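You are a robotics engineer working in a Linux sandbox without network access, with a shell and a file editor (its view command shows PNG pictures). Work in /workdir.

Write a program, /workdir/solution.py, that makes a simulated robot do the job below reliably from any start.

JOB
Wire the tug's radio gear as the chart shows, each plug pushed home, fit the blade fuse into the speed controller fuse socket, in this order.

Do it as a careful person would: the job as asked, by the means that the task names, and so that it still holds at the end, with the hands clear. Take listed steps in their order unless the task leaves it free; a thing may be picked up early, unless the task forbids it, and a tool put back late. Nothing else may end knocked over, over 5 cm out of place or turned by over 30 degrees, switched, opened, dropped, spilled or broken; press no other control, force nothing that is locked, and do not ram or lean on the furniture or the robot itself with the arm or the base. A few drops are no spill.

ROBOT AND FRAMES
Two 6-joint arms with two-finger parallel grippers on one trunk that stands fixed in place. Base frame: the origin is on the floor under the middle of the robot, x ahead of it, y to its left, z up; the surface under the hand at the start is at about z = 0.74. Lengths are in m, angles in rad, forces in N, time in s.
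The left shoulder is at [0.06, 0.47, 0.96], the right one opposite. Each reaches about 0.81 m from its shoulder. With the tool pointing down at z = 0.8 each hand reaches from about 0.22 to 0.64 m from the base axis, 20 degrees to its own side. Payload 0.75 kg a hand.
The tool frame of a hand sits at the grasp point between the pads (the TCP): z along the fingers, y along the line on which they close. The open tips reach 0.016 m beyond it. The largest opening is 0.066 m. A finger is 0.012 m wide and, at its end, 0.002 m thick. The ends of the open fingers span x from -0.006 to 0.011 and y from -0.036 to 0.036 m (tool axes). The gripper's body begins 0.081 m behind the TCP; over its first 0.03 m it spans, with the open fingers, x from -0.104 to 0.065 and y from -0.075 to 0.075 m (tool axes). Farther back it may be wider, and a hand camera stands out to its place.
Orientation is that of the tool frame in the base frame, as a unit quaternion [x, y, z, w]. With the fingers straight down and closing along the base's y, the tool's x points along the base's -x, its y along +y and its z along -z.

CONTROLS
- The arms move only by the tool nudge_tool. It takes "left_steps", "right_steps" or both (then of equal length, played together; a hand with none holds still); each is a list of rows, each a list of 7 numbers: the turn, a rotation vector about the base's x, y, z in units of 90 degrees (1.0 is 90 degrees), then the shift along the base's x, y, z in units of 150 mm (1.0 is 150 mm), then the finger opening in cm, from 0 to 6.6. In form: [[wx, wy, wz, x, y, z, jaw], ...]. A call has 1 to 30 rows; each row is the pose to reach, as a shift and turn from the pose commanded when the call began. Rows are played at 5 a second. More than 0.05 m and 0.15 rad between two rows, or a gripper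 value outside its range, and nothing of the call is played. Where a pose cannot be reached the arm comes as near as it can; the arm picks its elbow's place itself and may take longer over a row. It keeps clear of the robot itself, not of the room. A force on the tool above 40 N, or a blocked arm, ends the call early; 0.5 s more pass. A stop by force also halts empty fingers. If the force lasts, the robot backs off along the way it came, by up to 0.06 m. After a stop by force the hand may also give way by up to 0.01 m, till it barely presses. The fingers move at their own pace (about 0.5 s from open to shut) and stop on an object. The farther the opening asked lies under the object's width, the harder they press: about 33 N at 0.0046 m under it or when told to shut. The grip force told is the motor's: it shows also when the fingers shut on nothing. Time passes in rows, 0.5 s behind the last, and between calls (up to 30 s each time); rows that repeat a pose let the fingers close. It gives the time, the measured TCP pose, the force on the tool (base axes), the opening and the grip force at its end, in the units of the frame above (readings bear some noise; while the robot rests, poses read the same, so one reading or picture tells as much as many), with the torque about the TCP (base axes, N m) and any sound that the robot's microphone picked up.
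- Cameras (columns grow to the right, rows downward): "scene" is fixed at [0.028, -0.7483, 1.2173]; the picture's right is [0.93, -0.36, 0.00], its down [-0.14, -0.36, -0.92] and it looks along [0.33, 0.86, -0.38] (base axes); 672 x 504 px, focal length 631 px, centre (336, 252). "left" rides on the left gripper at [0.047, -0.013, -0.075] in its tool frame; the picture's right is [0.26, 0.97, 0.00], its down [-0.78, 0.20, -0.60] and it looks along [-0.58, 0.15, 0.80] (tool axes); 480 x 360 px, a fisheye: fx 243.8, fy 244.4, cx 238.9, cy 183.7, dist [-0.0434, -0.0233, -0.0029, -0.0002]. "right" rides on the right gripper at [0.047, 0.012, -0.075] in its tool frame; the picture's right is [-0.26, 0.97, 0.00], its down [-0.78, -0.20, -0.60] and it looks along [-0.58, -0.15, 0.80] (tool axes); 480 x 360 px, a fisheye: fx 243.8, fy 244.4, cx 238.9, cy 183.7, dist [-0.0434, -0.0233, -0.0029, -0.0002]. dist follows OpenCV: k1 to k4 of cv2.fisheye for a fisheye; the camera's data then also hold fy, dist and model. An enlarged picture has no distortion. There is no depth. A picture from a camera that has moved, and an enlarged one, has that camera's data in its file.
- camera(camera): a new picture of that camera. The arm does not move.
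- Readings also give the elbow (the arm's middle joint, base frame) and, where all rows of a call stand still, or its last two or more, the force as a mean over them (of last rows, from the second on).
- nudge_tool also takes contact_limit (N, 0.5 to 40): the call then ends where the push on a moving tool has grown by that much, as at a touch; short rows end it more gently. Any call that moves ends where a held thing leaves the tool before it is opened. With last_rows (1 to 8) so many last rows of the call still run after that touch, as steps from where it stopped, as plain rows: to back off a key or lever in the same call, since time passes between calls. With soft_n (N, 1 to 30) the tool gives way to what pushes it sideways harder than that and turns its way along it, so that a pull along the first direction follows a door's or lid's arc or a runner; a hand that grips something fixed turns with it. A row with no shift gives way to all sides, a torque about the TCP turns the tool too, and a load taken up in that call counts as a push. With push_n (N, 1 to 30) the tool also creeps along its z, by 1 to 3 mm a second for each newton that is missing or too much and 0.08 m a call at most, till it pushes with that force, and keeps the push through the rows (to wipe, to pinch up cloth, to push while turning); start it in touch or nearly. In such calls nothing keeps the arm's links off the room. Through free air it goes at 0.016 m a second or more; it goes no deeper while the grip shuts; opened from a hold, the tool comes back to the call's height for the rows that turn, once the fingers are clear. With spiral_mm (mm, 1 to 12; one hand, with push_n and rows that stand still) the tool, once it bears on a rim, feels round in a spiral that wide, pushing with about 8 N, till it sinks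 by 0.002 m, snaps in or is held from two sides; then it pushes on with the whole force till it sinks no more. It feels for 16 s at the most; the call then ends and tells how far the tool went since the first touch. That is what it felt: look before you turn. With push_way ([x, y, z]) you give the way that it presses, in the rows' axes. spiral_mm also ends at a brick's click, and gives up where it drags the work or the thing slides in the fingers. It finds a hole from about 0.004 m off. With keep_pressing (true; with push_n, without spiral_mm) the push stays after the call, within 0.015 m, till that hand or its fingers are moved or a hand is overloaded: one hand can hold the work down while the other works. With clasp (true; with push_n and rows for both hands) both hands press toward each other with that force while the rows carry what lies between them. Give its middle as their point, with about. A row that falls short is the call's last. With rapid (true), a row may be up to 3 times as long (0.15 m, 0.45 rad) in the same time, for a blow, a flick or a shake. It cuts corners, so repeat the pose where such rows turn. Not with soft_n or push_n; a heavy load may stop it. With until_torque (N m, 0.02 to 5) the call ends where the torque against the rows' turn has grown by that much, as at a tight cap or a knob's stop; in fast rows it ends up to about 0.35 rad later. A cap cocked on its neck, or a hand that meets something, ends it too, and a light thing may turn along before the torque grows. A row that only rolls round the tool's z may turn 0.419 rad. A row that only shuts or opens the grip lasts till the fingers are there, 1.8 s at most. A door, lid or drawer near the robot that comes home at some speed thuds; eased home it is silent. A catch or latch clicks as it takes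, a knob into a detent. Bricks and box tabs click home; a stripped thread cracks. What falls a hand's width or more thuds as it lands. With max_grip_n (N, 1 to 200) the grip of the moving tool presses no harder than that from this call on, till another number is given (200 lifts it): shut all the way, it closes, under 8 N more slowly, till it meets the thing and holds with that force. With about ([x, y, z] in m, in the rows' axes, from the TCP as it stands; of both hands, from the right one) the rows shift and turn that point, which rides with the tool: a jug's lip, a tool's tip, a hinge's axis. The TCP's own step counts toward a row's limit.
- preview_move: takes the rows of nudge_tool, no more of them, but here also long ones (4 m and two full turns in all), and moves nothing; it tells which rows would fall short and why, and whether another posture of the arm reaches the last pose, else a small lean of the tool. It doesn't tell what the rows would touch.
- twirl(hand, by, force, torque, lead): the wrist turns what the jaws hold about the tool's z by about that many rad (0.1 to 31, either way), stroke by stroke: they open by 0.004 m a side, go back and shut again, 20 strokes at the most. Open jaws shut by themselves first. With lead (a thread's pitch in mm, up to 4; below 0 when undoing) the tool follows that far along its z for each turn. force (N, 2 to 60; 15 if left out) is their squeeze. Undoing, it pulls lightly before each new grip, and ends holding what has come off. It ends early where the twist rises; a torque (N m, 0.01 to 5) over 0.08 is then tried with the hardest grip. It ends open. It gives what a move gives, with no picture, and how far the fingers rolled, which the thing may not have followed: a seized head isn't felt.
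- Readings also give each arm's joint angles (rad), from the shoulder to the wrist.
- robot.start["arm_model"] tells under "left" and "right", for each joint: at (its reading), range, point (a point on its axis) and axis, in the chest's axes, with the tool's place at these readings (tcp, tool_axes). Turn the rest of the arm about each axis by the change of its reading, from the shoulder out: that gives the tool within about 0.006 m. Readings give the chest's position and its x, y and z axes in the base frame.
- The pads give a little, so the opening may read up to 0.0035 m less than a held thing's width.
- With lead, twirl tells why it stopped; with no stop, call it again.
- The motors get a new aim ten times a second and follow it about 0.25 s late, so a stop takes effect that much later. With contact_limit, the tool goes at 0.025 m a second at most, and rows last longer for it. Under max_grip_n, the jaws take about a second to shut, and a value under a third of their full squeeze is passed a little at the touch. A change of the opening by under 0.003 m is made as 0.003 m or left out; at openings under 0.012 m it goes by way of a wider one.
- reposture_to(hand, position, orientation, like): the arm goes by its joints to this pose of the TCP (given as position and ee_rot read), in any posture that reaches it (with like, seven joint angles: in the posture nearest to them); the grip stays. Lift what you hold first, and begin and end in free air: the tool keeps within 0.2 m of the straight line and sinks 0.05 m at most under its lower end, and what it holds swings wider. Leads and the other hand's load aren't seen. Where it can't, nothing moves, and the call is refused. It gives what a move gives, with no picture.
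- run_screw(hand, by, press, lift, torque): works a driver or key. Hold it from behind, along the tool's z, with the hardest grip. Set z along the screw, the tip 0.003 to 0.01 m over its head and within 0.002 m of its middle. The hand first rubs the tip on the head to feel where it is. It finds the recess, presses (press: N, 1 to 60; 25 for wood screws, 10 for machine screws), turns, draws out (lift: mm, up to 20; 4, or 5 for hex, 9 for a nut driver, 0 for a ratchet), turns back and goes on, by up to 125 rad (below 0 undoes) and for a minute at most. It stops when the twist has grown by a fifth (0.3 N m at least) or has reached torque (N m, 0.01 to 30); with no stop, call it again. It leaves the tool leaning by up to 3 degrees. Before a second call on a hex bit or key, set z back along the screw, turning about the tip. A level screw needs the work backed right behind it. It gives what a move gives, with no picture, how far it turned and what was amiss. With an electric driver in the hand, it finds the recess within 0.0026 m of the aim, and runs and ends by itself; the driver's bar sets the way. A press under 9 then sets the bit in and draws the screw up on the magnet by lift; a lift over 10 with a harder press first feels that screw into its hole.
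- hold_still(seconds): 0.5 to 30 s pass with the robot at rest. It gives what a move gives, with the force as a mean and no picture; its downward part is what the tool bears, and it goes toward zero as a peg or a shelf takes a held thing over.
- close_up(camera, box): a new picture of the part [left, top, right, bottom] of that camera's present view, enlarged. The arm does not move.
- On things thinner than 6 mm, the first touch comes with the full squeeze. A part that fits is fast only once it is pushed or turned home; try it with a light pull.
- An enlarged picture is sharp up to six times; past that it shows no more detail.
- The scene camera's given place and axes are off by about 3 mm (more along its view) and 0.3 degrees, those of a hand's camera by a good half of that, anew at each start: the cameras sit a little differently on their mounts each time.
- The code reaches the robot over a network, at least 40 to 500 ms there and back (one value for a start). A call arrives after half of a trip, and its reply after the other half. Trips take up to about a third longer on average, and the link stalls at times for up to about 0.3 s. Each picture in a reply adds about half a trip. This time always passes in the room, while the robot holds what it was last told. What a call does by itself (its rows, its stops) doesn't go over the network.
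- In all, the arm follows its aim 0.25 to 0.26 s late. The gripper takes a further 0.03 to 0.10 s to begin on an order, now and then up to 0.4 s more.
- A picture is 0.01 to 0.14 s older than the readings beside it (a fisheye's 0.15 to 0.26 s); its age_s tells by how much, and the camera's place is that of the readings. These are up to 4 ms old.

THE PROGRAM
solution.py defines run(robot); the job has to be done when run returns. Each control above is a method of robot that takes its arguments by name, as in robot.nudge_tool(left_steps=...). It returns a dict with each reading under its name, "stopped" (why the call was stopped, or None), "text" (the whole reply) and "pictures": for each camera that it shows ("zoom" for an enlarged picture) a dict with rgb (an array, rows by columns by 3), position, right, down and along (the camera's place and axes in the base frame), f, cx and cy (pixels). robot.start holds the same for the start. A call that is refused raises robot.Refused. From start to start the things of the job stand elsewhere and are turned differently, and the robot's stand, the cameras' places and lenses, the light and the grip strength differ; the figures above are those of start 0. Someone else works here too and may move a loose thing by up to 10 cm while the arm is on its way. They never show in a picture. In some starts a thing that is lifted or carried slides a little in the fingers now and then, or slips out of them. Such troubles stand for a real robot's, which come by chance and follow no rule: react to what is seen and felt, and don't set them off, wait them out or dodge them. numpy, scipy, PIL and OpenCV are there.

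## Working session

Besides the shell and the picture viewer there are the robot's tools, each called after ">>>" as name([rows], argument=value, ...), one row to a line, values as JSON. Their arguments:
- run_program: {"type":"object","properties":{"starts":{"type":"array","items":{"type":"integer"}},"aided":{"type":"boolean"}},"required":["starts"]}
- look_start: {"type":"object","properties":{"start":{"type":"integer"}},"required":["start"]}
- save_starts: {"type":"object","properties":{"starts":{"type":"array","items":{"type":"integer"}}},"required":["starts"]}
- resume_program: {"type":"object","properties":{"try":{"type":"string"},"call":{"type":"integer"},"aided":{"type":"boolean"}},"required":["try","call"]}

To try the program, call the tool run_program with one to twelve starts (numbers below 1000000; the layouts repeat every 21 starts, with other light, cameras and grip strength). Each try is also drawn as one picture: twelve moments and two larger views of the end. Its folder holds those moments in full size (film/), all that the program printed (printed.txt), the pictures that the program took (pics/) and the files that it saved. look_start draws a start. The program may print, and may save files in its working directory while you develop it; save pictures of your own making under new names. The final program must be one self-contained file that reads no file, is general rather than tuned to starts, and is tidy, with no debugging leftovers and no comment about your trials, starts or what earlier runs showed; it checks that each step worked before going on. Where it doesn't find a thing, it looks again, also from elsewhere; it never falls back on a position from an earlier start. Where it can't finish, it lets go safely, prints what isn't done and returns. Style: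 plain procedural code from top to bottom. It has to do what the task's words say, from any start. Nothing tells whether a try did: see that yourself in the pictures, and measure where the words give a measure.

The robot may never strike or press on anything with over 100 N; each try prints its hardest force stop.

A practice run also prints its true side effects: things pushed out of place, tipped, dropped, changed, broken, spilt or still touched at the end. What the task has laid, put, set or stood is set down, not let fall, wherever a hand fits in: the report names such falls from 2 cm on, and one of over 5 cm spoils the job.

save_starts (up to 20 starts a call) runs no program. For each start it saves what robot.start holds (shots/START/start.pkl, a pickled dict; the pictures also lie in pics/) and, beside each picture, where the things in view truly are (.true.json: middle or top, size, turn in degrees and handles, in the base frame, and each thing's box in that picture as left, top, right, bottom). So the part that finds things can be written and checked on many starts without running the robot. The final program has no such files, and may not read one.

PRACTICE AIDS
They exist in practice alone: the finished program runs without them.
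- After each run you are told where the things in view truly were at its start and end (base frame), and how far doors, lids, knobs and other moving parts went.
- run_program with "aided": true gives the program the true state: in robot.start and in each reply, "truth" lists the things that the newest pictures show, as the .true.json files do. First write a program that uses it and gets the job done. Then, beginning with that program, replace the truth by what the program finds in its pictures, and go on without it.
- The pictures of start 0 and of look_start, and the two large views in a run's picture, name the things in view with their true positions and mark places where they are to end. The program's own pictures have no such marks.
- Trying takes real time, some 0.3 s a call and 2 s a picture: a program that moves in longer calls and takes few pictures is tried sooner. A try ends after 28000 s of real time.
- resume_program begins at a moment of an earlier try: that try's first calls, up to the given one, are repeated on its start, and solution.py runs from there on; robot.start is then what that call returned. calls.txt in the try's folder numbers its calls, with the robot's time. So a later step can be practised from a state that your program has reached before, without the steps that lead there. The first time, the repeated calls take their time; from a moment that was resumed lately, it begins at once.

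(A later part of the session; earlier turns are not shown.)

```bash
cd /workdir && ls && cat build.sh && cat src/a_base.py src/b_board.py src/c_arm.py
```

```text
build.sh
dev.py
geo1.py
geo2.py
geo3.py
geo4.py
geo5.py
mont.py
pics
runs
shots
solution.py
src
start0
t1.py
t2.py
t3.py
t4.py
t5.py
tmp
x1.py
x2.py
xcommon.py
xlib.py
xlog.py
cd /workdir; cat src/*.py $1 xlog.py > solution.py; python3 -c "import solution"
import itertools

import cv2
import numpy as np
from PIL import Image, ImageDraw, ImageFont
from scipy.optimize import least_squares
from scipy.spatial.transform import Rotation

MM = 0.001
DEG = np.pi / 180
HANDS = ("left", "right")
X, Y, Z = np.eye(3)


# ---------------------------------------------------------------- geometry

def unit(v):
    v = np.asarray(v, float)
    return v / np.linalg.norm(v, axis=-1, keepdims=True)


def turn(vector):
    return Rotation.from_rotvec(np.array(vector, float)).as_matrix()


def turn_vector(matrix):
    return Rotation.from_matrix(matrix[:3, :3]).as_rotvec()


def pose(rotation=np.eye(3), position=(0, 0, 0)):
    result = np.eye(4)
    result[:3, :3], result[:3, 3] = rotation, position
    return result


def inverse(frame):
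    return pose(frame[:3, :3].T, -frame[:3, :3].T @ frame[:3, 3])


def place(frame, points):
    return np.asarray(points, float) @ frame[:3, :3].T + frame[:3, 3]


def shifted(frame, shift):
    return pose(frame[:3, :3], frame[:3, 3] + shift)


def varied(frame, change):
    """The frame turned about its own origin by change[:3] and shifted by change[3:]."""
    return pose(turn(change[:3]) @ frame[:3, :3], frame[:3, 3] + change[3:6])


def wrap(angle):
    return (angle + np.pi) % (2 * np.pi) - np.pi


# ---------------------------------------------------------------- cameras

def camera_pose(view):
    axes = np.array([view["right"], view["down"], view["along"]], float).T
    return pose(Rotation.from_matrix(axes).as_matrix(), view["position"])


def fisheye_radius(view, angle):
    return angle * np.polyval(list(view["dist"])[::-1] + [1], angle ** 2)


def pixels(view, points):
    """Where points given in the camera's frame show in the picture."""
    x, y, z = np.moveaxis(np.asarray(points, float), -1, 0)
    if view.get("model") == "fisheye":
        radius = np.hypot(x, y) + 1e-12
        scale = fisheye_radius(view, np.minimum(np.arctan2(radius, z), 1.35)) / radius
    else:
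        scale = 1 / np.maximum(z, 1e-4)
    return np.stack([view["f"] * scale * x + view["cx"],
                     view.get("fy", view["f"]) * scale * y + view["cy"]], -1)


def rays(view, spots):
    """Unit sight lines, in the camera's frame, through pixels."""
    spots = np.asarray(spots, float)
    x = (spots[..., 0] - view["cx"]) / view["f"]
    y = (spots[..., 1] - view["cy"]) / view.get("fy", view["f"])
    if view.get("model") != "fisheye":
        return unit(np.stack([x, y, np.ones_like(x)], -1))
    radius = np.hypot(x, y) + 1e-12
    angles = np.linspace(0, 1.35, 400)
    angle = np.interp(radius, fisheye_radius(view, angles), angles)
    return np.stack([np.sin(angle) * x / radius, np.sin(angle) * y / radius, np.cos(angle)], -1)


def in_picture(view, spots, margin=2):
    height, width = view["rgb"].shape[:2]
    inside = ((spots[..., 0] >= margin) & (spots[..., 0] < width - margin)
              & (spots[..., 1] >= margin) & (spots[..., 1] < height - margin))
    if view.get("model") == "fisheye":
        inside &= np.hypot(spots[..., 0] - view["cx"], spots[..., 1] - view["cy"]) < 0.95 * view["f"]
    return inside


def sample(image, spots):
    spots = np.asarray(spots, np.float32)
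    return cv2.remap(image, spots[..., 0], spots[..., 1], cv2.INTER_LINEAR, borderMode=cv2.BORDER_REPLICATE)


def meet_plane(origin, directions, point, normal):
    return origin + directions * (np.dot(point - origin, normal) / (directions @ normal))[..., None]


def peak_offset(before, top, after):
    bend = before - 2 * top + after
    return np.where(bend < -1e-9, np.clip(0.5 * (before - after) / np.minimum(bend, -1e-9), -0.5, 0.5), 0)


# ---------------------------------------------------------------- the gear
# Board frame: the origin is on the table under the middle of the units' front
# faces, x points into the faces, y to the left, z up.

SOCKET_Z, TOP_Z = 0.042, 0.070
SOCKETS = {"motor IN": 0.245, "battery OUT": 0.180, "BATT": 0.113, "MOTOR": 0.068, "SIGNAL": 0.023,
           "CH1": -0.058, "CH2": -0.103, "CH3": -0.148, "servo IN": -0.235}
CHART = {"red": ("battery OUT", "BATT"), "yellow": ("motor IN", "MOTOR"),
         "blue": ("SIGNAL", "CH2"), "green": ("CH1", "servo IN")}
FUSE_SOCKET = np.array([0.040, 0.035, TOP_Z])

# Lettering in mm: text, y of its middle, width, height.
FRONT_WORDS = [("IN", 245, 13.6, 10.9), ("OUT", 179.7, 32, 10.8), ("BATT", 111.9, 38.3, 10.7),
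               ("MOTOR", 68.4, 37.6, 7.6), ("SIGNAL", 23, 38.2, 7.5), ("CH1", -57, 27, 11),
               ("CH2", -103, 29.1, 10.9), ("CH3", -147.9, 29.2, 10.9), ("IN", -235, 13.6, 10.9)]
TOP_WORDS = [("MOTOR", 245.5, 38.1, 7.6), ("7.2 V", 180.1, 32.9, 10), ("SPEED", 106.8, 36.4, 7.7),
             ("CONTROLLER", 49, 73.9, 7.7), ("RECEIVER", -103.2, 69.1, 10), ("SERVO", -234.9, 39.4, 8.3)]
FINE = 0.125


def canvas(width, height):
    """Coordinates in mm, to the right and downward, of a finely drawn patch."""
    axes = [(np.arange(n) - (n - 1) / 2) * FINE for n in (8 * int(round(s / FINE / 8)) for s in (width, height))]
    return np.meshgrid(*axes)


def lettering(text, u, v, width, height):
    sheet = Image.new("L", (1000, 200))
    ImageDraw.Draw(sheet).text((20, 20), text, fill=255, font=ImageFont.load_default(size=100), stroke_width=3)
    ink = np.pad(np.asarray(sheet.crop(sheet.getbbox()), np.float32) / 255, 1)
    rows, columns = ink.shape
    return sample(ink, np.stack([u / width * (columns - 2) + (columns - 1) / 2,
                                 v / height * (rows - 2) + (rows - 1) / 2], -1))


def board_marks():
    """The white marks on the gear: name, middle, the way down in the patch, the patch."""
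    marks = []
    for name, y in SOCKETS.items():
        radius = np.hypot(*canvas(19, 19))
        marks.append((name, (0, y, SOCKET_Z), -Z, (radius < 7.2) & (radius > (3.5 if y > 0.05 else 2.5))))
    for words, x, z, down in ((FRONT_WORDS, 0, 0.060, -Z), (TOP_WORDS, 0.009, TOP_Z, -X)):
        for text, y, width, height in words:
            patch = lettering(text, *canvas(width + 2, height + 4), width, height)
            marks.append(("word " + text, (x, y * MM, z), down, patch))
    u, v = canvas(45, 27)
    v = v - 1
    label = (abs(u) < 20.1) & (v < 9.4) & ~((abs(abs(u) - 8) < 4.7) & (abs(v) < 1.25))
    marks.append(("fuse label", FUSE_SOCKET + MM * X, -X, label * (1 - lettering("FUSE", u, v + 11.5, 23, 6))))
    return [(name, np.array(middle), down, patch.astype(np.float32)) for name, middle, down, patch in marks]


MARKS = board_marks()


def match_mark(view, white, camera, mark, reach, step):
    """The best matches of a mark within reach of its expected place: (score, sight line)."""
    _, middle, down, patch = mark
    to_camera = inverse(camera)
    sight = middle - camera[:3, 3]
    facing = np.dot(unit(sight), np.cross(-Y, down))
    if facing < 0.2 or not in_picture(view, pixels(view, place(to_camera, middle)), 0):
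        return []
    pixel = np.linalg.norm(sight) / view["f"] / step
    patch = cv2.resize(patch, None, fx=FINE * MM / step, fy=FINE * MM / step, interpolation=cv2.INTER_AREA)
    patch = cv2.GaussianBlur(patch, (0, 0), sigmaX=max(0.5, 0.6 * pixel), sigmaY=max(0.5, 0.6 * pixel / facing))
    extra = np.ceil(np.array([reach / max(facing, 0.5), reach]) / step).astype(int) + 1
    v, u = [(np.arange(n) - (n - 1) / 2) * step for n in patch.shape + 2 * extra]
    grid = middle + u[None, :, None] * -Y + v[:, None, None] * down
    seen = sample(white, pixels(view, place(to_camera, grid)))
    scores = cv2.matchTemplate(seen, patch, cv2.TM_CCOEFF_NORMED)
    tops = (scores == cv2.dilate(scores, np.ones((5, 5)))) & (scores > 0.62)
    found = []
    for row, column in np.argwhere(tops[1:-1, 1:-1]) + 1:
        dv = row - extra[0] + peak_offset(*scores[row - 1:row + 2, column])
        du = column - extra[1] + peak_offset(*scores[row, column - 1:column + 2])
        found.append((scores[row, column], unit(place(to_camera, middle + step * (du * -Y + dv * down)))))
    return sorted(found, key=lambda match: -match[0])[:3]


def whiteness(view, camera, step):
    blur = 0.4 * step * view["f"] / max(np.hypot(camera[0, 3], camera[2, 3] - SOCKET_Z), 0.05)
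    return cv2.GaussianBlur(view["rgb"].min(2).astype(np.float32), (0, 0), max(blur, 0.3))


def fit_camera(prior, doubt, points, sights, errors, start=None):
    """The camera pose that sees the points along the sight lines, held near a prior pose."""
    def misfit(change):
        seen = unit(place(inverse(varied(prior, change)), points))
        return np.r_[((seen - sights) / errors[:, None]).ravel(), 0.5 * change / np.repeat(doubt, 3)]

    first = np.zeros(6) if start is None else np.r_[turn_vector(start @ inverse(prior)), start[:3, 3] - prior[:3, 3]]
    fit = least_squares(misfit, first, loss="soft_l1", x_scale=np.repeat([0.01, 0.002], 3))
    return varied(prior, fit.x), np.linalg.norm(fit.fun[:-6].reshape(-1, 3), axis=1)


def search_board(view, prior, doubt):
    """A rough camera pose in the board frame, from the marks that agree with each other."""
    white = whiteness(view, prior, MM)
    index, scores, sights = [], [], []
    for i, mark in enumerate(MARKS):
        reach = min(0.06, 2 * (doubt[0] * np.linalg.norm(mark[1] - prior[:3, 3]) + doubt[1]))
        for score, sight in match_mark(view, white, prior, mark, reach, MM):
            index.append(i), scores.append(score), sights.append(sight)
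    if len(set(index)) < 3:
        return None
    index, scores, sights = np.array(index), np.array(scores), np.array(sights)
    points = np.array([MARKS[i][1] for i in index])
    ranges = np.linalg.norm(points - prior[:3, 3], axis=1)
    expected = unit(place(inverse(prior), points))
    best, chosen = 0, []
    for a, b in itertools.combinations(np.argsort(-scores)[:25], 2):
        if index[a] == index[b]:
            continue
        swing = Rotation.align_vectors(sights[[a, b]], expected[[a, b]])[0]
        misses = np.linalg.norm(swing.apply(expected) - sights, axis=1) * ranges
        votes = (scores - 0.5) * np.exp(-(misses / 0.005) ** 2)
        agreeing = [max(np.flatnonzero(index == i), key=votes.__getitem__) for i in set(index[misses < 0.007])]
        if votes[agreeing].sum() > best:
            best, chosen = votes[agreeing].sum(), agreeing
    if len(chosen) < 3:
        return None
    return fit_camera(prior, doubt, points[chosen], sights[chosen], MM / ranges[chosen])[0]


def refine_board(view, prior, doubt, start, reach=0.005):
    """The camera pose in the board frame, and the sight lines of the marks that fit it."""
    camera, sighted = start, {}
    white = whiteness(view, start, 0.5 * MM)
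    for radius in (reach, 0.002):
        found = [(mark, match) for mark in MARKS for match in match_mark(view, white, camera, mark, radius, 0.5 * MM)[:1]
                 if match[0] > 0.72]
        if not found:
            return None, {}
        points = np.array([mark[1] for mark, _ in found])
        sights = np.array([match[1] for _, match in found])
        errors = np.array([(0.15 / view["f"] + 0.1 * MM / np.linalg.norm(mark[1] - camera[:3, 3]))
                           * (1 + 12 * max(0, 0.9 - match[0])) for mark, match in found])
        camera, misses = fit_camera(prior, doubt, points, sights, errors, camera)
        sighted = {(mark[0], mark[1][1]): (miss, match[0]) for (mark, match), miss in zip(found, misses) if miss < 4}
    return camera, sighted


# ---------------------------------------------------------------- the arms
# Each joint rests within a dead band of its aim. Rows lead the joints by half
# of that band, and a move ends with the aim back in the band's middle.

TOOL_ON_WRIST = np.array([[0, 0, 1], [0, 1, 0], [-1, 0, 0]], float)
DEAD_BAND = np.array([3.0, 19.5, 10.5, 2.5, 5.5, 3.5]) * 0.001
JOINTS = [0, 1, 3, 4, 5, 6]


def make_arm(start, hand):
    model = start["arm_model"][hand]
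    shoulder, elbow, wrist = np.array(model["point"])[[1, 3, 5]]
    arm = {"hand": hand, "side": -1 if hand == "left" else 1,
           "shoulder": shoulder + start["chest position"], "limits": np.array(model["range"])[JOINTS],
           "lengths": np.linalg.norm([elbow - shoulder, wrist - elbow, model["tcp"] - wrist], axis=1),
           "bend": np.arctan2(np.hypot(*(elbow - shoulder)[:2]), (elbow - shoulder)[2]) - model["at"][1],
           "band": DEAD_BAND.copy(), "lead": np.zeros(6), "way": np.zeros(6),
           "jaw": min(start[hand + "_opening"], 0.066)}
    take_readings(arm, start)
    return arm


def take_readings(arm, reply):
    hand = arm["hand"]
    arm["tool"] = pose(Rotation.from_quat(reply[hand + "_ee_rot"]).as_matrix(), reply[hand + "_position"])
    arm["opening"] = reply[hand + "_opening"]
    read = np.array(reply[hand + "_joint angles"])[JOINTS]
    solved = joints_for(arm, arm["tool"], margin=-0.1)
    arm["joints"] = solved if solved is not None and abs(solved - read).max() < 0.01 else read


def tool_for(arm, joints):
    side, (upper, fore, hand) = arm["side"], arm["lengths"]
    base = turn(Z * side * joints[0])
    forearm = base @ turn(Y * (joints[1] + joints[2] - np.pi / 2))
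    tool = forearm @ turn(X * side * joints[3]) @ turn(Y * joints[4]) @ turn(X * side * joints[5]) @ TOOL_ON_WRIST
    return pose(tool, arm["shoulder"] + base @ turn(Y * (joints[1] + arm["bend"])) @ Z * upper
                + forearm[:, 0] * fore + tool[:, 2] * hand)


def joints_for(arm, tool, margin=0.06):
    """The elbow-up joint angles for a tool pose, or None if it is out of reach."""
    side, (upper, fore, hand) = arm["side"], arm["lengths"]
    wrist = tool[:3, 3] - hand * tool[:3, 2] - arm["shoulder"]
    span = np.linalg.norm(wrist)
    if not 0.1 < span < upper + fore - 1e-4:
        return None
    bearing = np.arctan2(wrist[1], wrist[0])
    slope = np.arccos(wrist[2] / span) - np.arccos((span ** 2 + upper ** 2 - fore ** 2) / (2 * span * upper))
    fold = np.arccos((span ** 2 - upper ** 2 - fore ** 2) / (2 * upper * fore))
    rest = (turn(Z * bearing) @ turn(Y * (slope + fold - np.pi / 2))).T @ tool[:3, :3] @ TOOL_ON_WRIST.T
    joints = np.array([side * bearing, slope - arm["bend"], fold + arm["bend"],
                       side * np.arctan2(rest[1, 0], -rest[2, 0]), np.arccos(np.clip(rest[0, 0], -1, 1)),
                       side * np.arctan2(rest[0, 1], rest[0, 2])])
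    if (joints < arm["limits"][:, 0] + margin).any() or (joints > arm["limits"][:, 1] - margin).any():
        return None
    return joints


def line_to(arm, goal, step=0.025, start=None):
    """Joint angles along a straight line of the TCP to the goal, or None if a part is out of reach."""
    first = arm["joints"] if start is None else start
    last = joints_for(arm, goal, margin=0.01)
    if last is None:
        return None
    here = tool_for(arm, first)
    count = int(np.ceil(max(np.linalg.norm(goal[:3, 3] - here[:3, 3]) / step, abs(last - first).max() / (4.5 * step), 1)))
    swing = turn_vector(goal @ inverse(here))
    small = np.linalg.norm(swing) < 0.5 and abs(last - first).max() < 1.5
    path = []
    for share in np.arange(1, count + 1) / count:
        blend = first + share * (last - first)
        rotation = turn(share * swing) @ here[:3, :3] if small else tool_for(arm, blend)[:3, :3]
        joints = joints_for(arm, pose(rotation, here[:3, 3] + share * (goal[:3, 3] - here[:3, 3])), margin=0)
        path.append(joints if joints is not None and abs(joints - blend).max() < 1 else blend)
    return path


def play(robot, arm, aims, **options):
    """Send joint aims as rows of poses, in as many calls as they need."""
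    origin = tool_for(arm, arm["joints"] + arm["lead"])
    poses, last = [], origin
    for aim in aims:
        goal = tool_for(arm, aim)
        change = np.r_[turn_vector(goal @ inverse(last)), goal[:3, 3] - last[:3, 3]]
        count = int(max(np.linalg.norm(change[:3]) / 0.145, np.linalg.norm(change[3:]) / 0.048)) + 1
        poses += [varied(last, change * (k + 1) / count) for k in range(count)]
        last = goal
    for first in range(0, len(poses), 20):
        part = poses[first:] if len(poses) - first <= 20 else poses[first:first + 20]
        rows = [[*(turn_vector(p @ inverse(origin)) / (np.pi / 2)), *((p[:3, 3] - origin[:3, 3]) / 0.15),
                 100 * arm["jaw"]] for p in part]
        reply = robot.nudge_tool(**{arm["hand"] + "_steps": np.array(rows).tolist()}, **options)
        origin = part[-1]
        if reply["stopped"]:
            break
    take_readings(arm, reply)
    return reply


def follow(robot, arm, path, learn=True, **options):
    """Move along a path of joint angles and come to rest at its end."""
    before = arm["joints"]
    aims, lead, last = [], arm["lead"], before
    for joints in path:
        way = np.sign(joints - last) * (abs(joints - last) > 0.0003)
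        wanted = np.where(way != 0, way * arm["band"], lead)
        if not aims and abs(wanted - lead).max() > 0.004:
            aims.append(last + wanted)
        aims.append(joints + wanted)
        lead, last = wanted, joints
    reply = play(robot, arm, aims + [aims[-1]] * 3 + [last], **options)
    arm["lead"] = np.zeros(6)
    if reply["stopped"]:
        arm["way"] = np.zeros(6)
        return reply
    short = way * (last - arm["joints"])
    if learn and abs(last - before).max() < 0.1:
        reversed_ = way * arm["way"] < 0
        arm["band"] = np.clip(arm["band"] + 0.4 * short * reversed_, 0.5 * DEAD_BAND, 1.7 * DEAD_BAND)
    stuck = (way != 0) & (abs(arm["joints"] - before) < 0.0003) & (abs(last - before) < 0.02)
    arm["way"] = np.where(way != 0, way, arm["way"])
    return reply


def move_to(robot, arm, goal, step=0.025, **options):
    path = line_to(arm, goal, step)
    if path is None:
        raise RuntimeError("a pose is out of the " + arm["hand"] + " arm's reach")
    return follow(robot, arm, path, **options)


def settle_at(robot, arm, goal, within=0.7 * MM, step=0.025):
    for _ in range(4):
        reply = move_to(robot, arm, goal, step)
        if reply["stopped"] or np.linalg.norm(goal[:3, 3] - arm["tool"][:3, 3]) < within:
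            break
    return reply


def set_jaw(robot, arm, opening, **options):
    arm["jaw"] = opening
    return play(robot, arm, [arm["joints"] + arm["lead"]] * 3, **options)


def hand_axes(heading, pitch=0.0, roll=0.0):
    """Tool axes with the hand camera looking along a heading, the fingers pitched toward it."""
    return turn(Z * heading) @ turn(X * roll) @ turn(-Y * pitch) @ np.diag([-1.0, 1.0, -1.0])
```

```bash
cd /workdir && cat xcommon.py x2.py xlog.py dev.py mont.py && cat runs/007_start0/notes.txt && ls runs/007_start0 runs/007_start0/pics
```

```text
def zoom_at(robot, cam, view, P, half):
    c=pixels(view,place(inverse(camera_pose(view)),P)); w=view['f']*half/np.linalg.norm(np.array(view['position'])-P)
    H,W=view['rgb'].shape[:2]; a=0.75 if cam=='scene' else 1
    return robot.close_up(camera=cam,box=[int(max(0,c[0]-w)),int(max(0,c[1]-a*w)),int(min(W,c[0]+w)),int(min(H,c[1]+a*w))])['pictures']['zoom']
WB=pose(position=[0.515,0,0.74])
def true_tool(arm): return shifted(inverse(WB)@arm['tool']@arm['twist'],arm['shift'])
def read_tool(arm,T): return WB@shifted(T,-arm['shift'])@inverse(arm['twist'])
def calib(robot,arm,doubt=(4*DEG,0.008),box=[100,40,380,300]):
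    v=robot.close_up(camera=arm['hand'],box=box)['pictures']['zoom']
    arm['mount']=inverse(arm['tool'])@camera_pose(v)
    C=true_tool(arm)@arm['mount']; c=search_board(v,C,doubt)
    if c is None: note('no board'); return
    c,ok=refine_board(v,C,doubt,c); T=c@inverse(arm['mount']); A=inverse(WB)@arm['tool']
    arm['twist']=pose(A[:3,:3].T@T[:3,:3]); arm['shift']=T[:3,3]-A[:3,3]
    note('calib',len(ok),turn_vector(arm['twist'])/DEG,arm['shift']/MM)
def arms(st):
    A=[make_arm(st,h) for h in HANDS]
    for a in A: a['twist']=np.eye(4); a['shift']=np.zeros(3)
    return A
def zoom_at(robot, cam, view, P, half):
    c=pixels(view,place(inverse(camera_pose(view)),P)); w=view['f']*half/np.linalg.norm(np.array(view['position'])-P)
    H,W=view['rgb'].shape[:2]; a=0.75 if cam=='scene' else 1
    return robot.close_up(camera=cam,box=[int(max(0,c[0]-w)),int(max(0,c[1]-a*w)),int(min(W,c[0]+w)),int(min(H,c[1]+a*w))])['pictures']['zoom']
WB=pose(position=[0.515,0,0.74])
def true_tool(arm): return shifted(inverse(WB)@arm['tool']@arm['twist'],arm['shift'])
def read_tool(arm,T): return WB@shifted(T,-arm['shift'])@inverse(arm['twist'])
def calib(robot,arm,doubt=(4*DEG,0.008),box=[100,40,380,300]):
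    v=robot.close_up(camera=arm['hand'],box=box)['pictures']['zoom']
    arm['mount']=inverse(arm['tool'])@camera_pose(v)
    C=true_tool(arm)@arm['mount']; c=search_board(v,C,doubt)
    if c is None: note('no board'); return
    c,ok=refine_board(v,C,doubt,c); T=c@inverse(arm['mount']); A=inverse(WB)@arm['tool']
    arm['twist']=pose(A[:3,:3].T@T[:3,:3]); arm['shift']=T[:3,3]-A[:3,3]
    note('calib',len(ok),turn_vector(arm['twist'])/DEG,arm['shift']/MM)
def arms(st):
    A=[make_arm(st,h) for h in HANDS]
    for a in A: a['twist']=np.eye(4); a['shift']=np.zeros(3)
    return A
def main(robot):
    st=robot.start; L,R=arms(st); sc=st['pictures']['scene']
    move_to(robot,R,pose(hand_axes(0),[0.2,-0.4,1.1]))
    move_to(robot,L,pose(hand_axes(0),[0.43,0.12,0.86])); calib(robot,L)
    for C,head,half,sock,pitch in (([0.407,0.292,0.7475],104,24,0.18,20),([0.282,0.101,0.7465],97,26,0.18,10)):
        head*=DEG; d=np.array([np.cos(head),np.sin(head),0]); rear=np.array(C)-d*(half-10)*MM-WB[:3,3]
        A=hand_axes(head,pitch*DEG); corner=A@[0.008,0,0.016]
        G=pose(A,rear+d*0.004-corner); G[2,3]=-corner[2]
        set_jaw(robot,L,0.03)
        move_to(robot,L,read_tool(L,shifted(G,Z*0.08))); settle_at(robot,L,read_tool(L,shifted(G,Z*0.02)))
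        robot.close_up(camera='left',box=[150,60,330,240])
        r=move_to(robot,L,read_tool(L,shifted(G,-Z*0.004)),step=0.006); note('down',(true_tool(L)-G)[:3,3]/MM,r['left_ft_force'])
        robot.close_up(camera='left',box=[150,60,330,240]); zoom_at(robot,'scene',sc,np.array(C),0.05)
        r=set_jaw(robot,L,0.0); note('shut',r['left_opening'],r['left_gripper_force'],(true_tool(L)-G)[:3,3]/MM)
        robot.close_up(camera='left',box=[150,60,330,240])
        move_to(robot,L,shifted(L['tool'],Z*0.06)); robot.close_up(camera='left',box=[170,110,310,250])
        for x in (-0.06,-0.025):
            H=pose(hand_axes(0,pitch*DEG),[x-0.022,sock,SOCKET_Z+0.007])
            settle_at(robot,L,read_tool(L,H)); robot.camera(camera='left'); robot.close_up(camera='left',box=[170,110,310,250]); calib(robot,L,(1*DEG,0.003))
        zoom_at(robot,'scene',sc,place(WB,H[:3,3]),0.06)
        move_to(robot,L,read_tool(L,shifted(H,[-0.04,0,0.03])))
        move_to(robot,L,read_tool(L,shifted(G,Z*0.05))); move_to(robot,L,read_tool(L,G)); set_jaw(robot,L,0.03); move_to(robot,L,shifted(L['tool'],Z*0.08))


import pickle, time, sys, traceback
LOG = []
class Rec:
    def __init__(s, robot):
        s._r = robot; s.start = robot.start; s.Refused = robot.Refused
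        LOG.append(dict(robot.start, name='start', kw={}, n=0))
    def __getattr__(s, name):
        def call(**kw):
            r = getattr(s._r, name)(**kw)
            LOG.append(dict(r, name=name, kw=kw, n=len(LOG)))
            if 'left_position' in r:
                extra = [l for l in r['text'].split('\n') if not l.startswith(('left_', 'right_', 'time_s', 'chest', 'left joints', 'right joints'))]
                if extra or r['stopped']: note('   <%d> %s %s' % (len(LOG) - 1, r['stopped'], extra))
            return r
        return call
NOTES = []
def note(*a):
    NOTES.append('[%d] ' % (len(LOG) - 1) + ' '.join(str(np.round(x, 4)) if isinstance(x, (np.ndarray, float)) else str(x) for x in a))
np.set_printoptions(precision=4, suppress=True, linewidth=200)
def run(robot):
    t = time.time()
    try:
        main(Rec(robot))
    except Exception:
        NOTES.append(traceback.format_exc()); print(traceback.format_exc()[-600:])
    NOTES.append('real %.0f s' % (time.time() - t))
    open('notes.txt', 'w').write('\n'.join(NOTES) + '\n')
    pickle.dump(LOG, open('log.pkl', 'wb'))
import glob,pickle,time,sys
for f in sorted(glob.glob('/workdir/src/*.py')): exec(open(f).read())
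from mont import mont
np.set_printoptions(precision=4,suppress=True,linewidth=200)
def tool_pose(e,h): return pose(Rotation.from_quat(e[h+'_ee_rot']).as_matrix(),e[h+'_position'])
import sys, cv2, numpy as np, os
def mont(files, out, cols=3, h=480):
    ims=[]
    for f in files:
        im=cv2.imread(f) if isinstance(f,str) else f
        s=h/im.shape[0]; im=cv2.resize(im,None,fx=s,fy=s,interpolation=cv2.INTER_AREA if s<1 else cv2.INTER_CUBIC)
        if isinstance(f,str): cv2.putText(im,os.path.basename(f)[:-4],(4,16),0,0.5,(0,255,255),1)
        ims.append(im)
    rows=[np.hstack(ims[i:i+cols]) for i in range(0,len(ims),cols)]
    W=max(r.shape[1] for r in rows)
    cv2.imwrite(out,np.vstack([np.pad(r,((0,0),(0,W-r.shape[1]),(0,0))) for r in rows]))
if __name__=='__main__':
    mont(sys.argv[4:],sys.argv[1],int(sys.argv[2]),int(sys.argv[3]))
[3] calib 8 [ 2.2304 -0.9683 -0.323 ] [-4.8568 -2.6955 -0.2426]
[12] down [ 0.8187 -0.477   2.4862] [-7.8, 4.3, 8.0]
[15] shut 0.0135 32.7 [ 1.6187 -0.877   2.2862]
[25] no board
[32] no board
[46] down [-1.2977  2.453   1.4113] [-7.0, 10.0, 4.6]
[49] shut 0.0116 33.2 [-0.2977  1.053   1.0113]
[60] no board
[67] no board
real 143 s
runs/007_start0:
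calls.txt
film
film.png
log.pkl
notes.txt
pics
printed.txt
solution.py

runs/007_start0/pics:
000_left.json
000_left.png
000_right.json
000_right.png
000_scene.json
000_scene.png
004_zoom.json
004_zoom.png
014_zoom.json
014_zoom.png
017_zoom.json
017_zoom.png
018_zoom.json
018_zoom.png
020_zoom.json
020_zoom.png
022_zoom.json
022_zoom.png
029_left.json
029_left.png
030_zoom.json
030_zoom.png
031_zoom.json
031_zoom.png
037_left.json
037_left.png
038_zoom.json
038_zoom.png
039_zoom.json
039_zoom.png
040_zoom.json
040_zoom.png
057_zoom.json
057_zoom.png
059_zoom.json
059_zoom.png
060_zoom.json
060_zoom.png
062_zoom.json
062_zoom.png
065_zoom.json
065_zoom.png
073_left.json
073_left.png
074_zoom.json
074_zoom.png
075_zoom.json
075_zoom.png
081_left.json
081_left.png
082_zoom.json
082_zoom.png
083_zoom.json
083_zoom.png
084_zoom.json
084_zoom.png
```

```bash
cd /workdir/runs/007_start0/pics && python3 /workdir/mont.py /workdir/tmp/m.png 4 400 014_zoom.png 017_zoom.png 018_zoom.png 020_zoom.png 022_zoom.png 029_left.png 030_zoom.png 031_zoom.png 037_left.png 038_zoom.png 039_zoom.png 040_zoom.png
```

```text
(no output)
```

View /workdir/tmp/m.png

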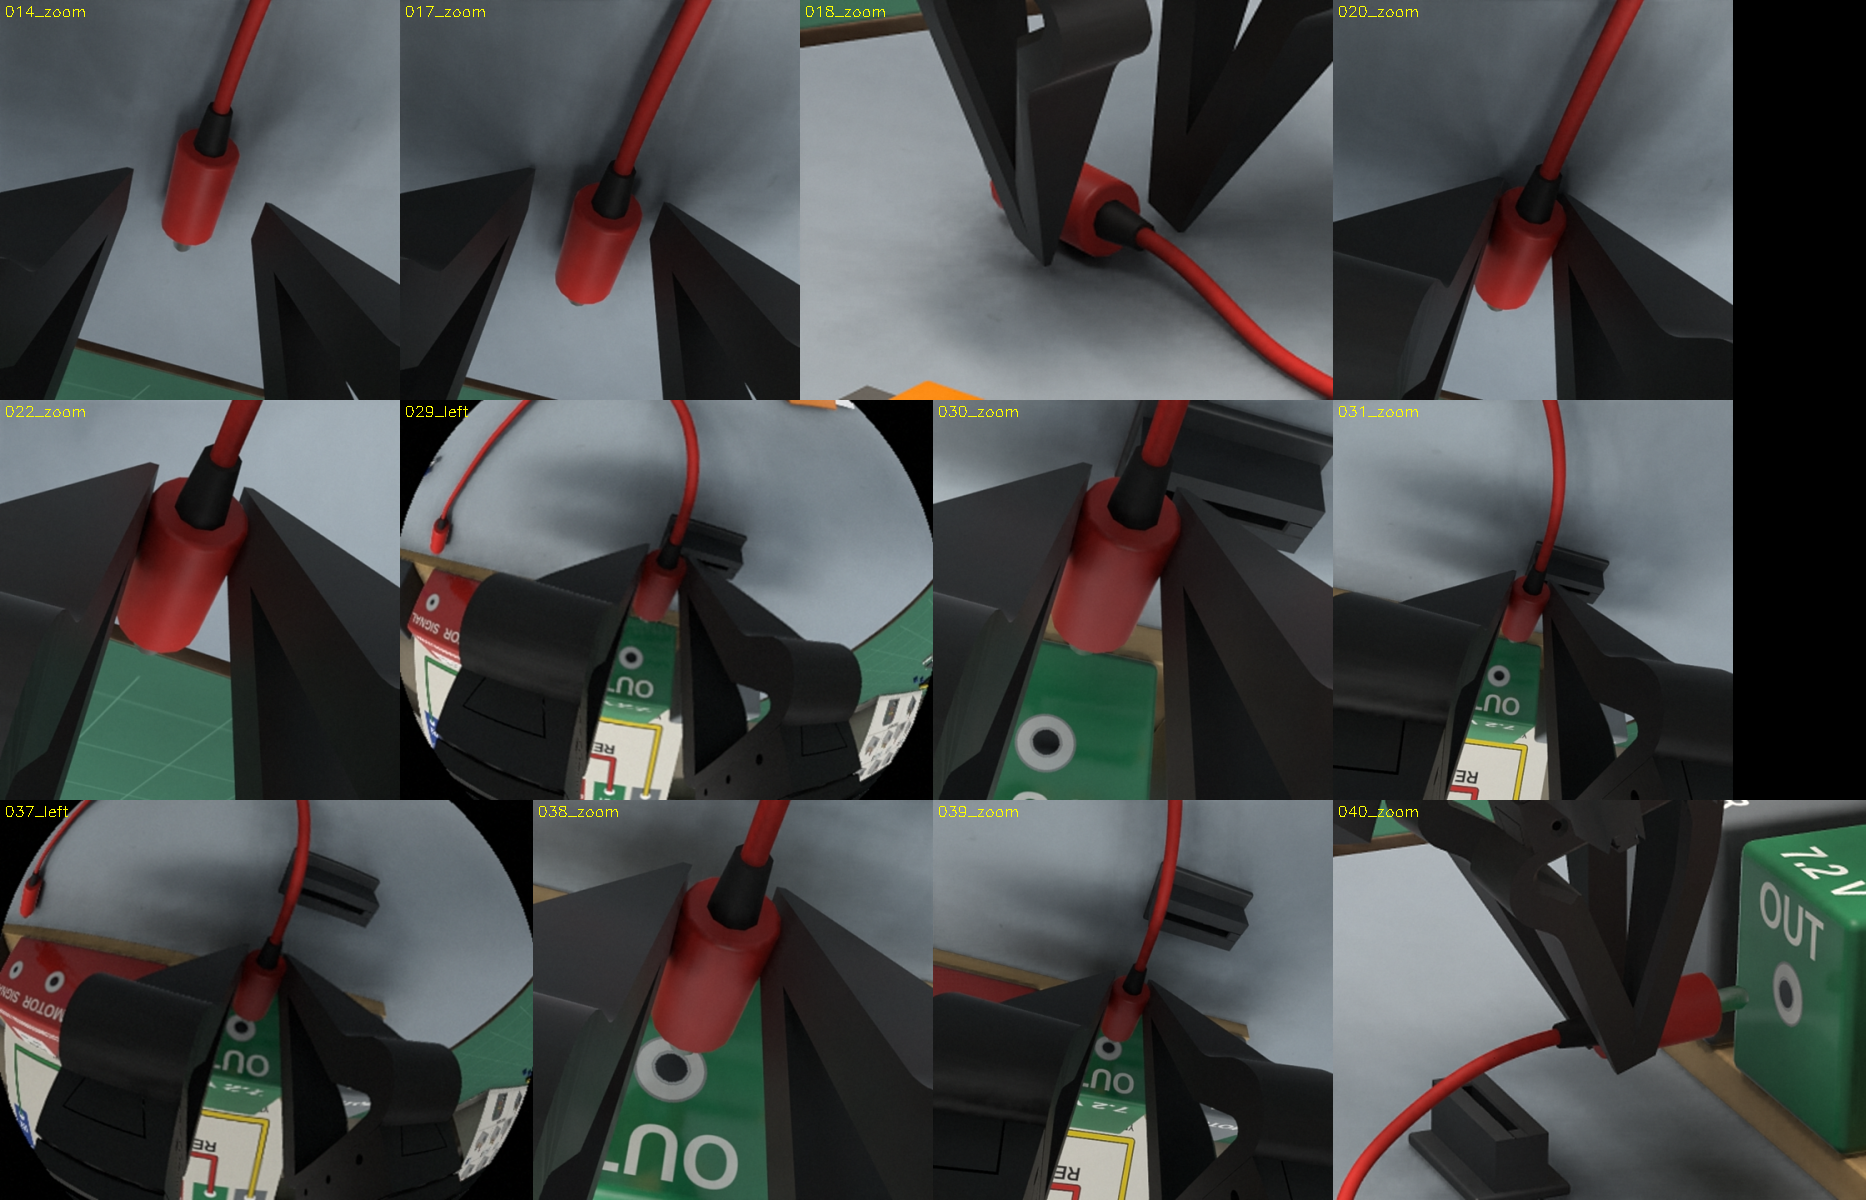

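```bash
cd /workdir/runs/007_start0/pics && python3 /workdir/mont.py /workdir/tmp/m.png 4 400 057_zoom.png 059_zoom.png 060_zoom.png 062_zoom.png 065_zoom.png 073_left.png 074_zoom.png 075_zoom.png 081_left.png 082_zoom.png 083_zoom.png 084_zoom.png
```

```text
(no output)
```

View /workdir/tmp/m.png

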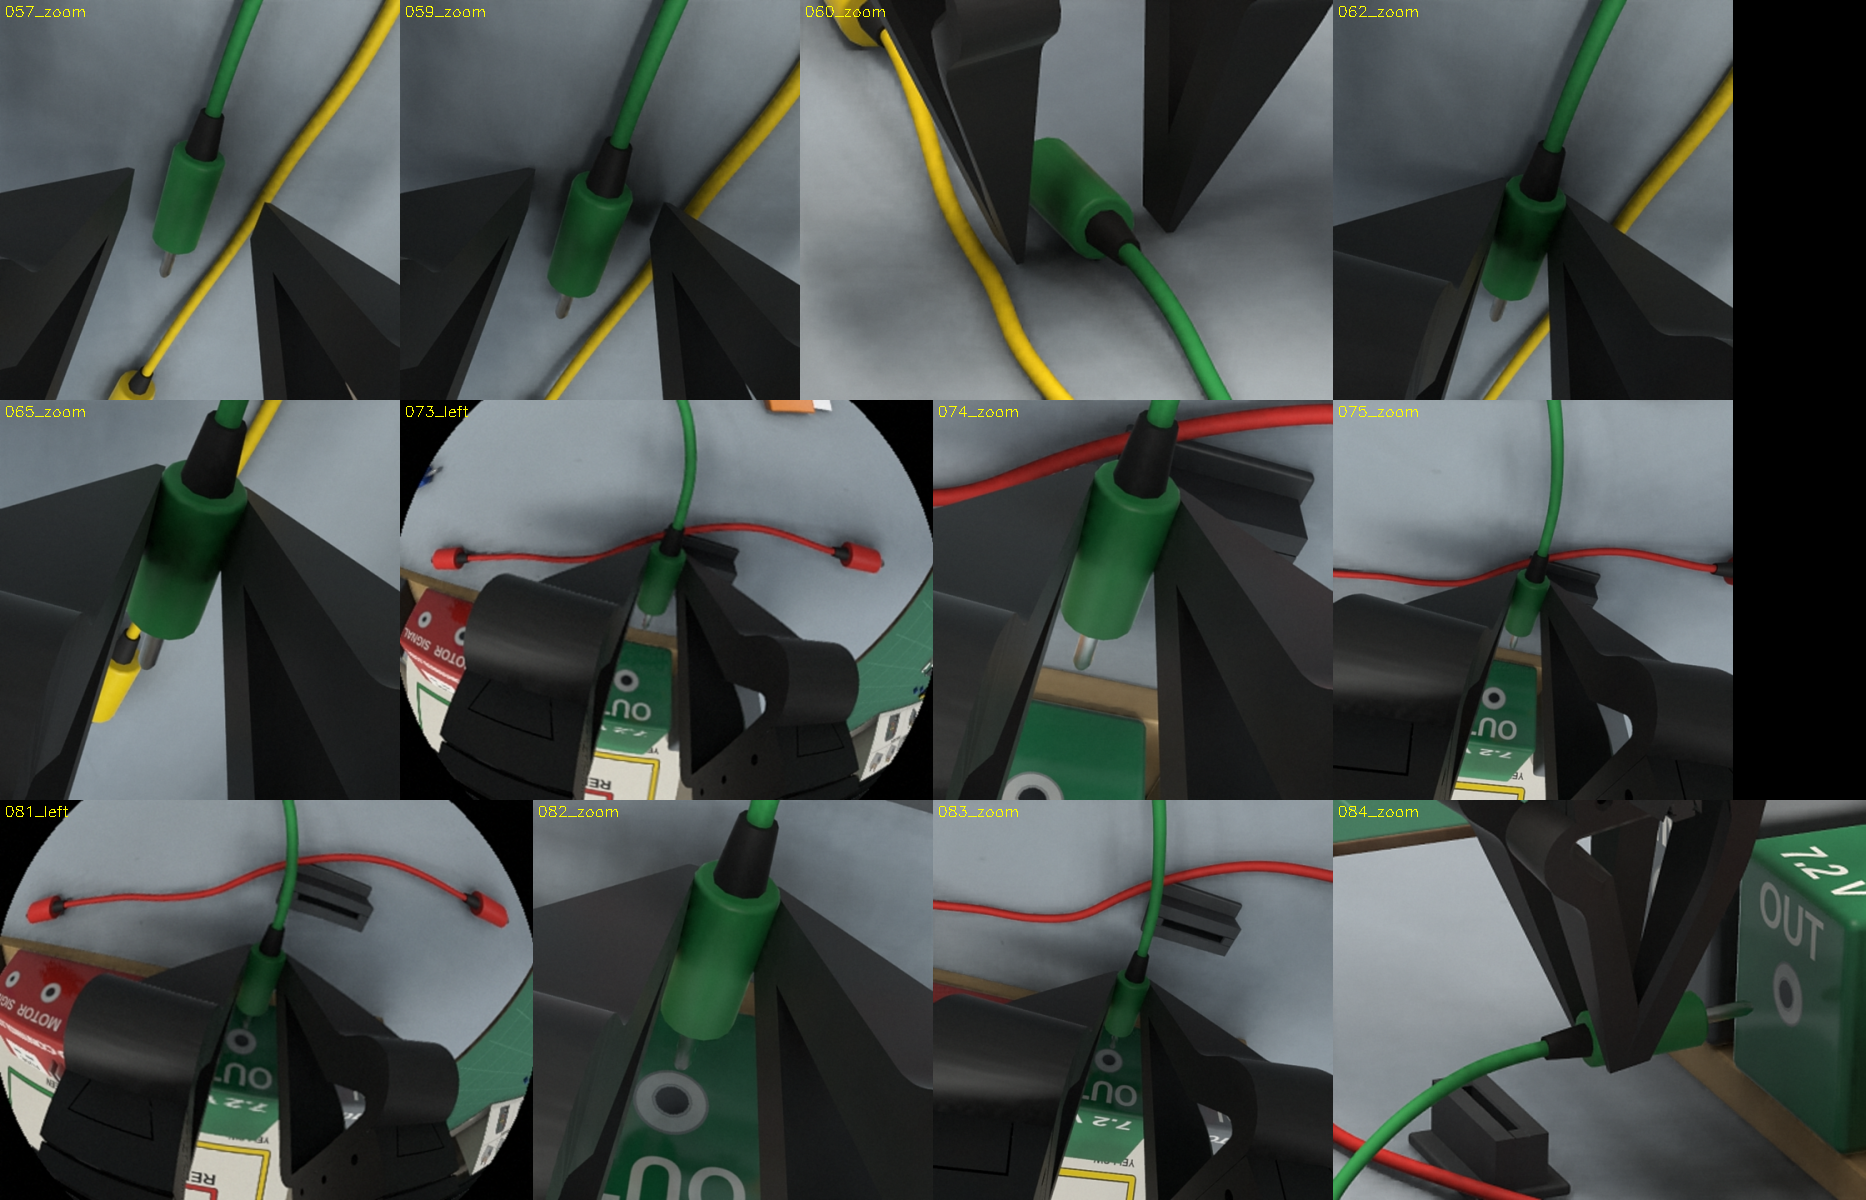

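```bash
cd /workdir && cat > tmp/t.py <<'E'
from dev import *
L=pickle.load(open('runs/007_start0/log.pkl','rb'))
for e in L:
    if e.get('pictures') and e['n'] in range(10,35):
        print(e['n'],e['name'],e['kw'],list(e['pictures']))
        for t in e.get('truth',[]):
            if 'red' in str(t.get('name')): print('    ',t)
print(L[0]['truth'])
print(L[31]['text'])
E
PYTHONPATH=. python3 tmp/t.py | cut -c1-420
```

```text
Traceback (most recent call last):
  File "/workdir/tmp/t.py", line 1, in <module>
    from dev import *
  File "/workdir/dev.py", line 2, in <module>
    for f in sorted(glob.glob('/workdir/src/*.py')): exec(open(f).read())
                                                     ~~~~^^^^^^^^^^^^^^^^
  File "<string>", line 3, in <module>
ModuleNotFoundError: No module named 'cv2'
```

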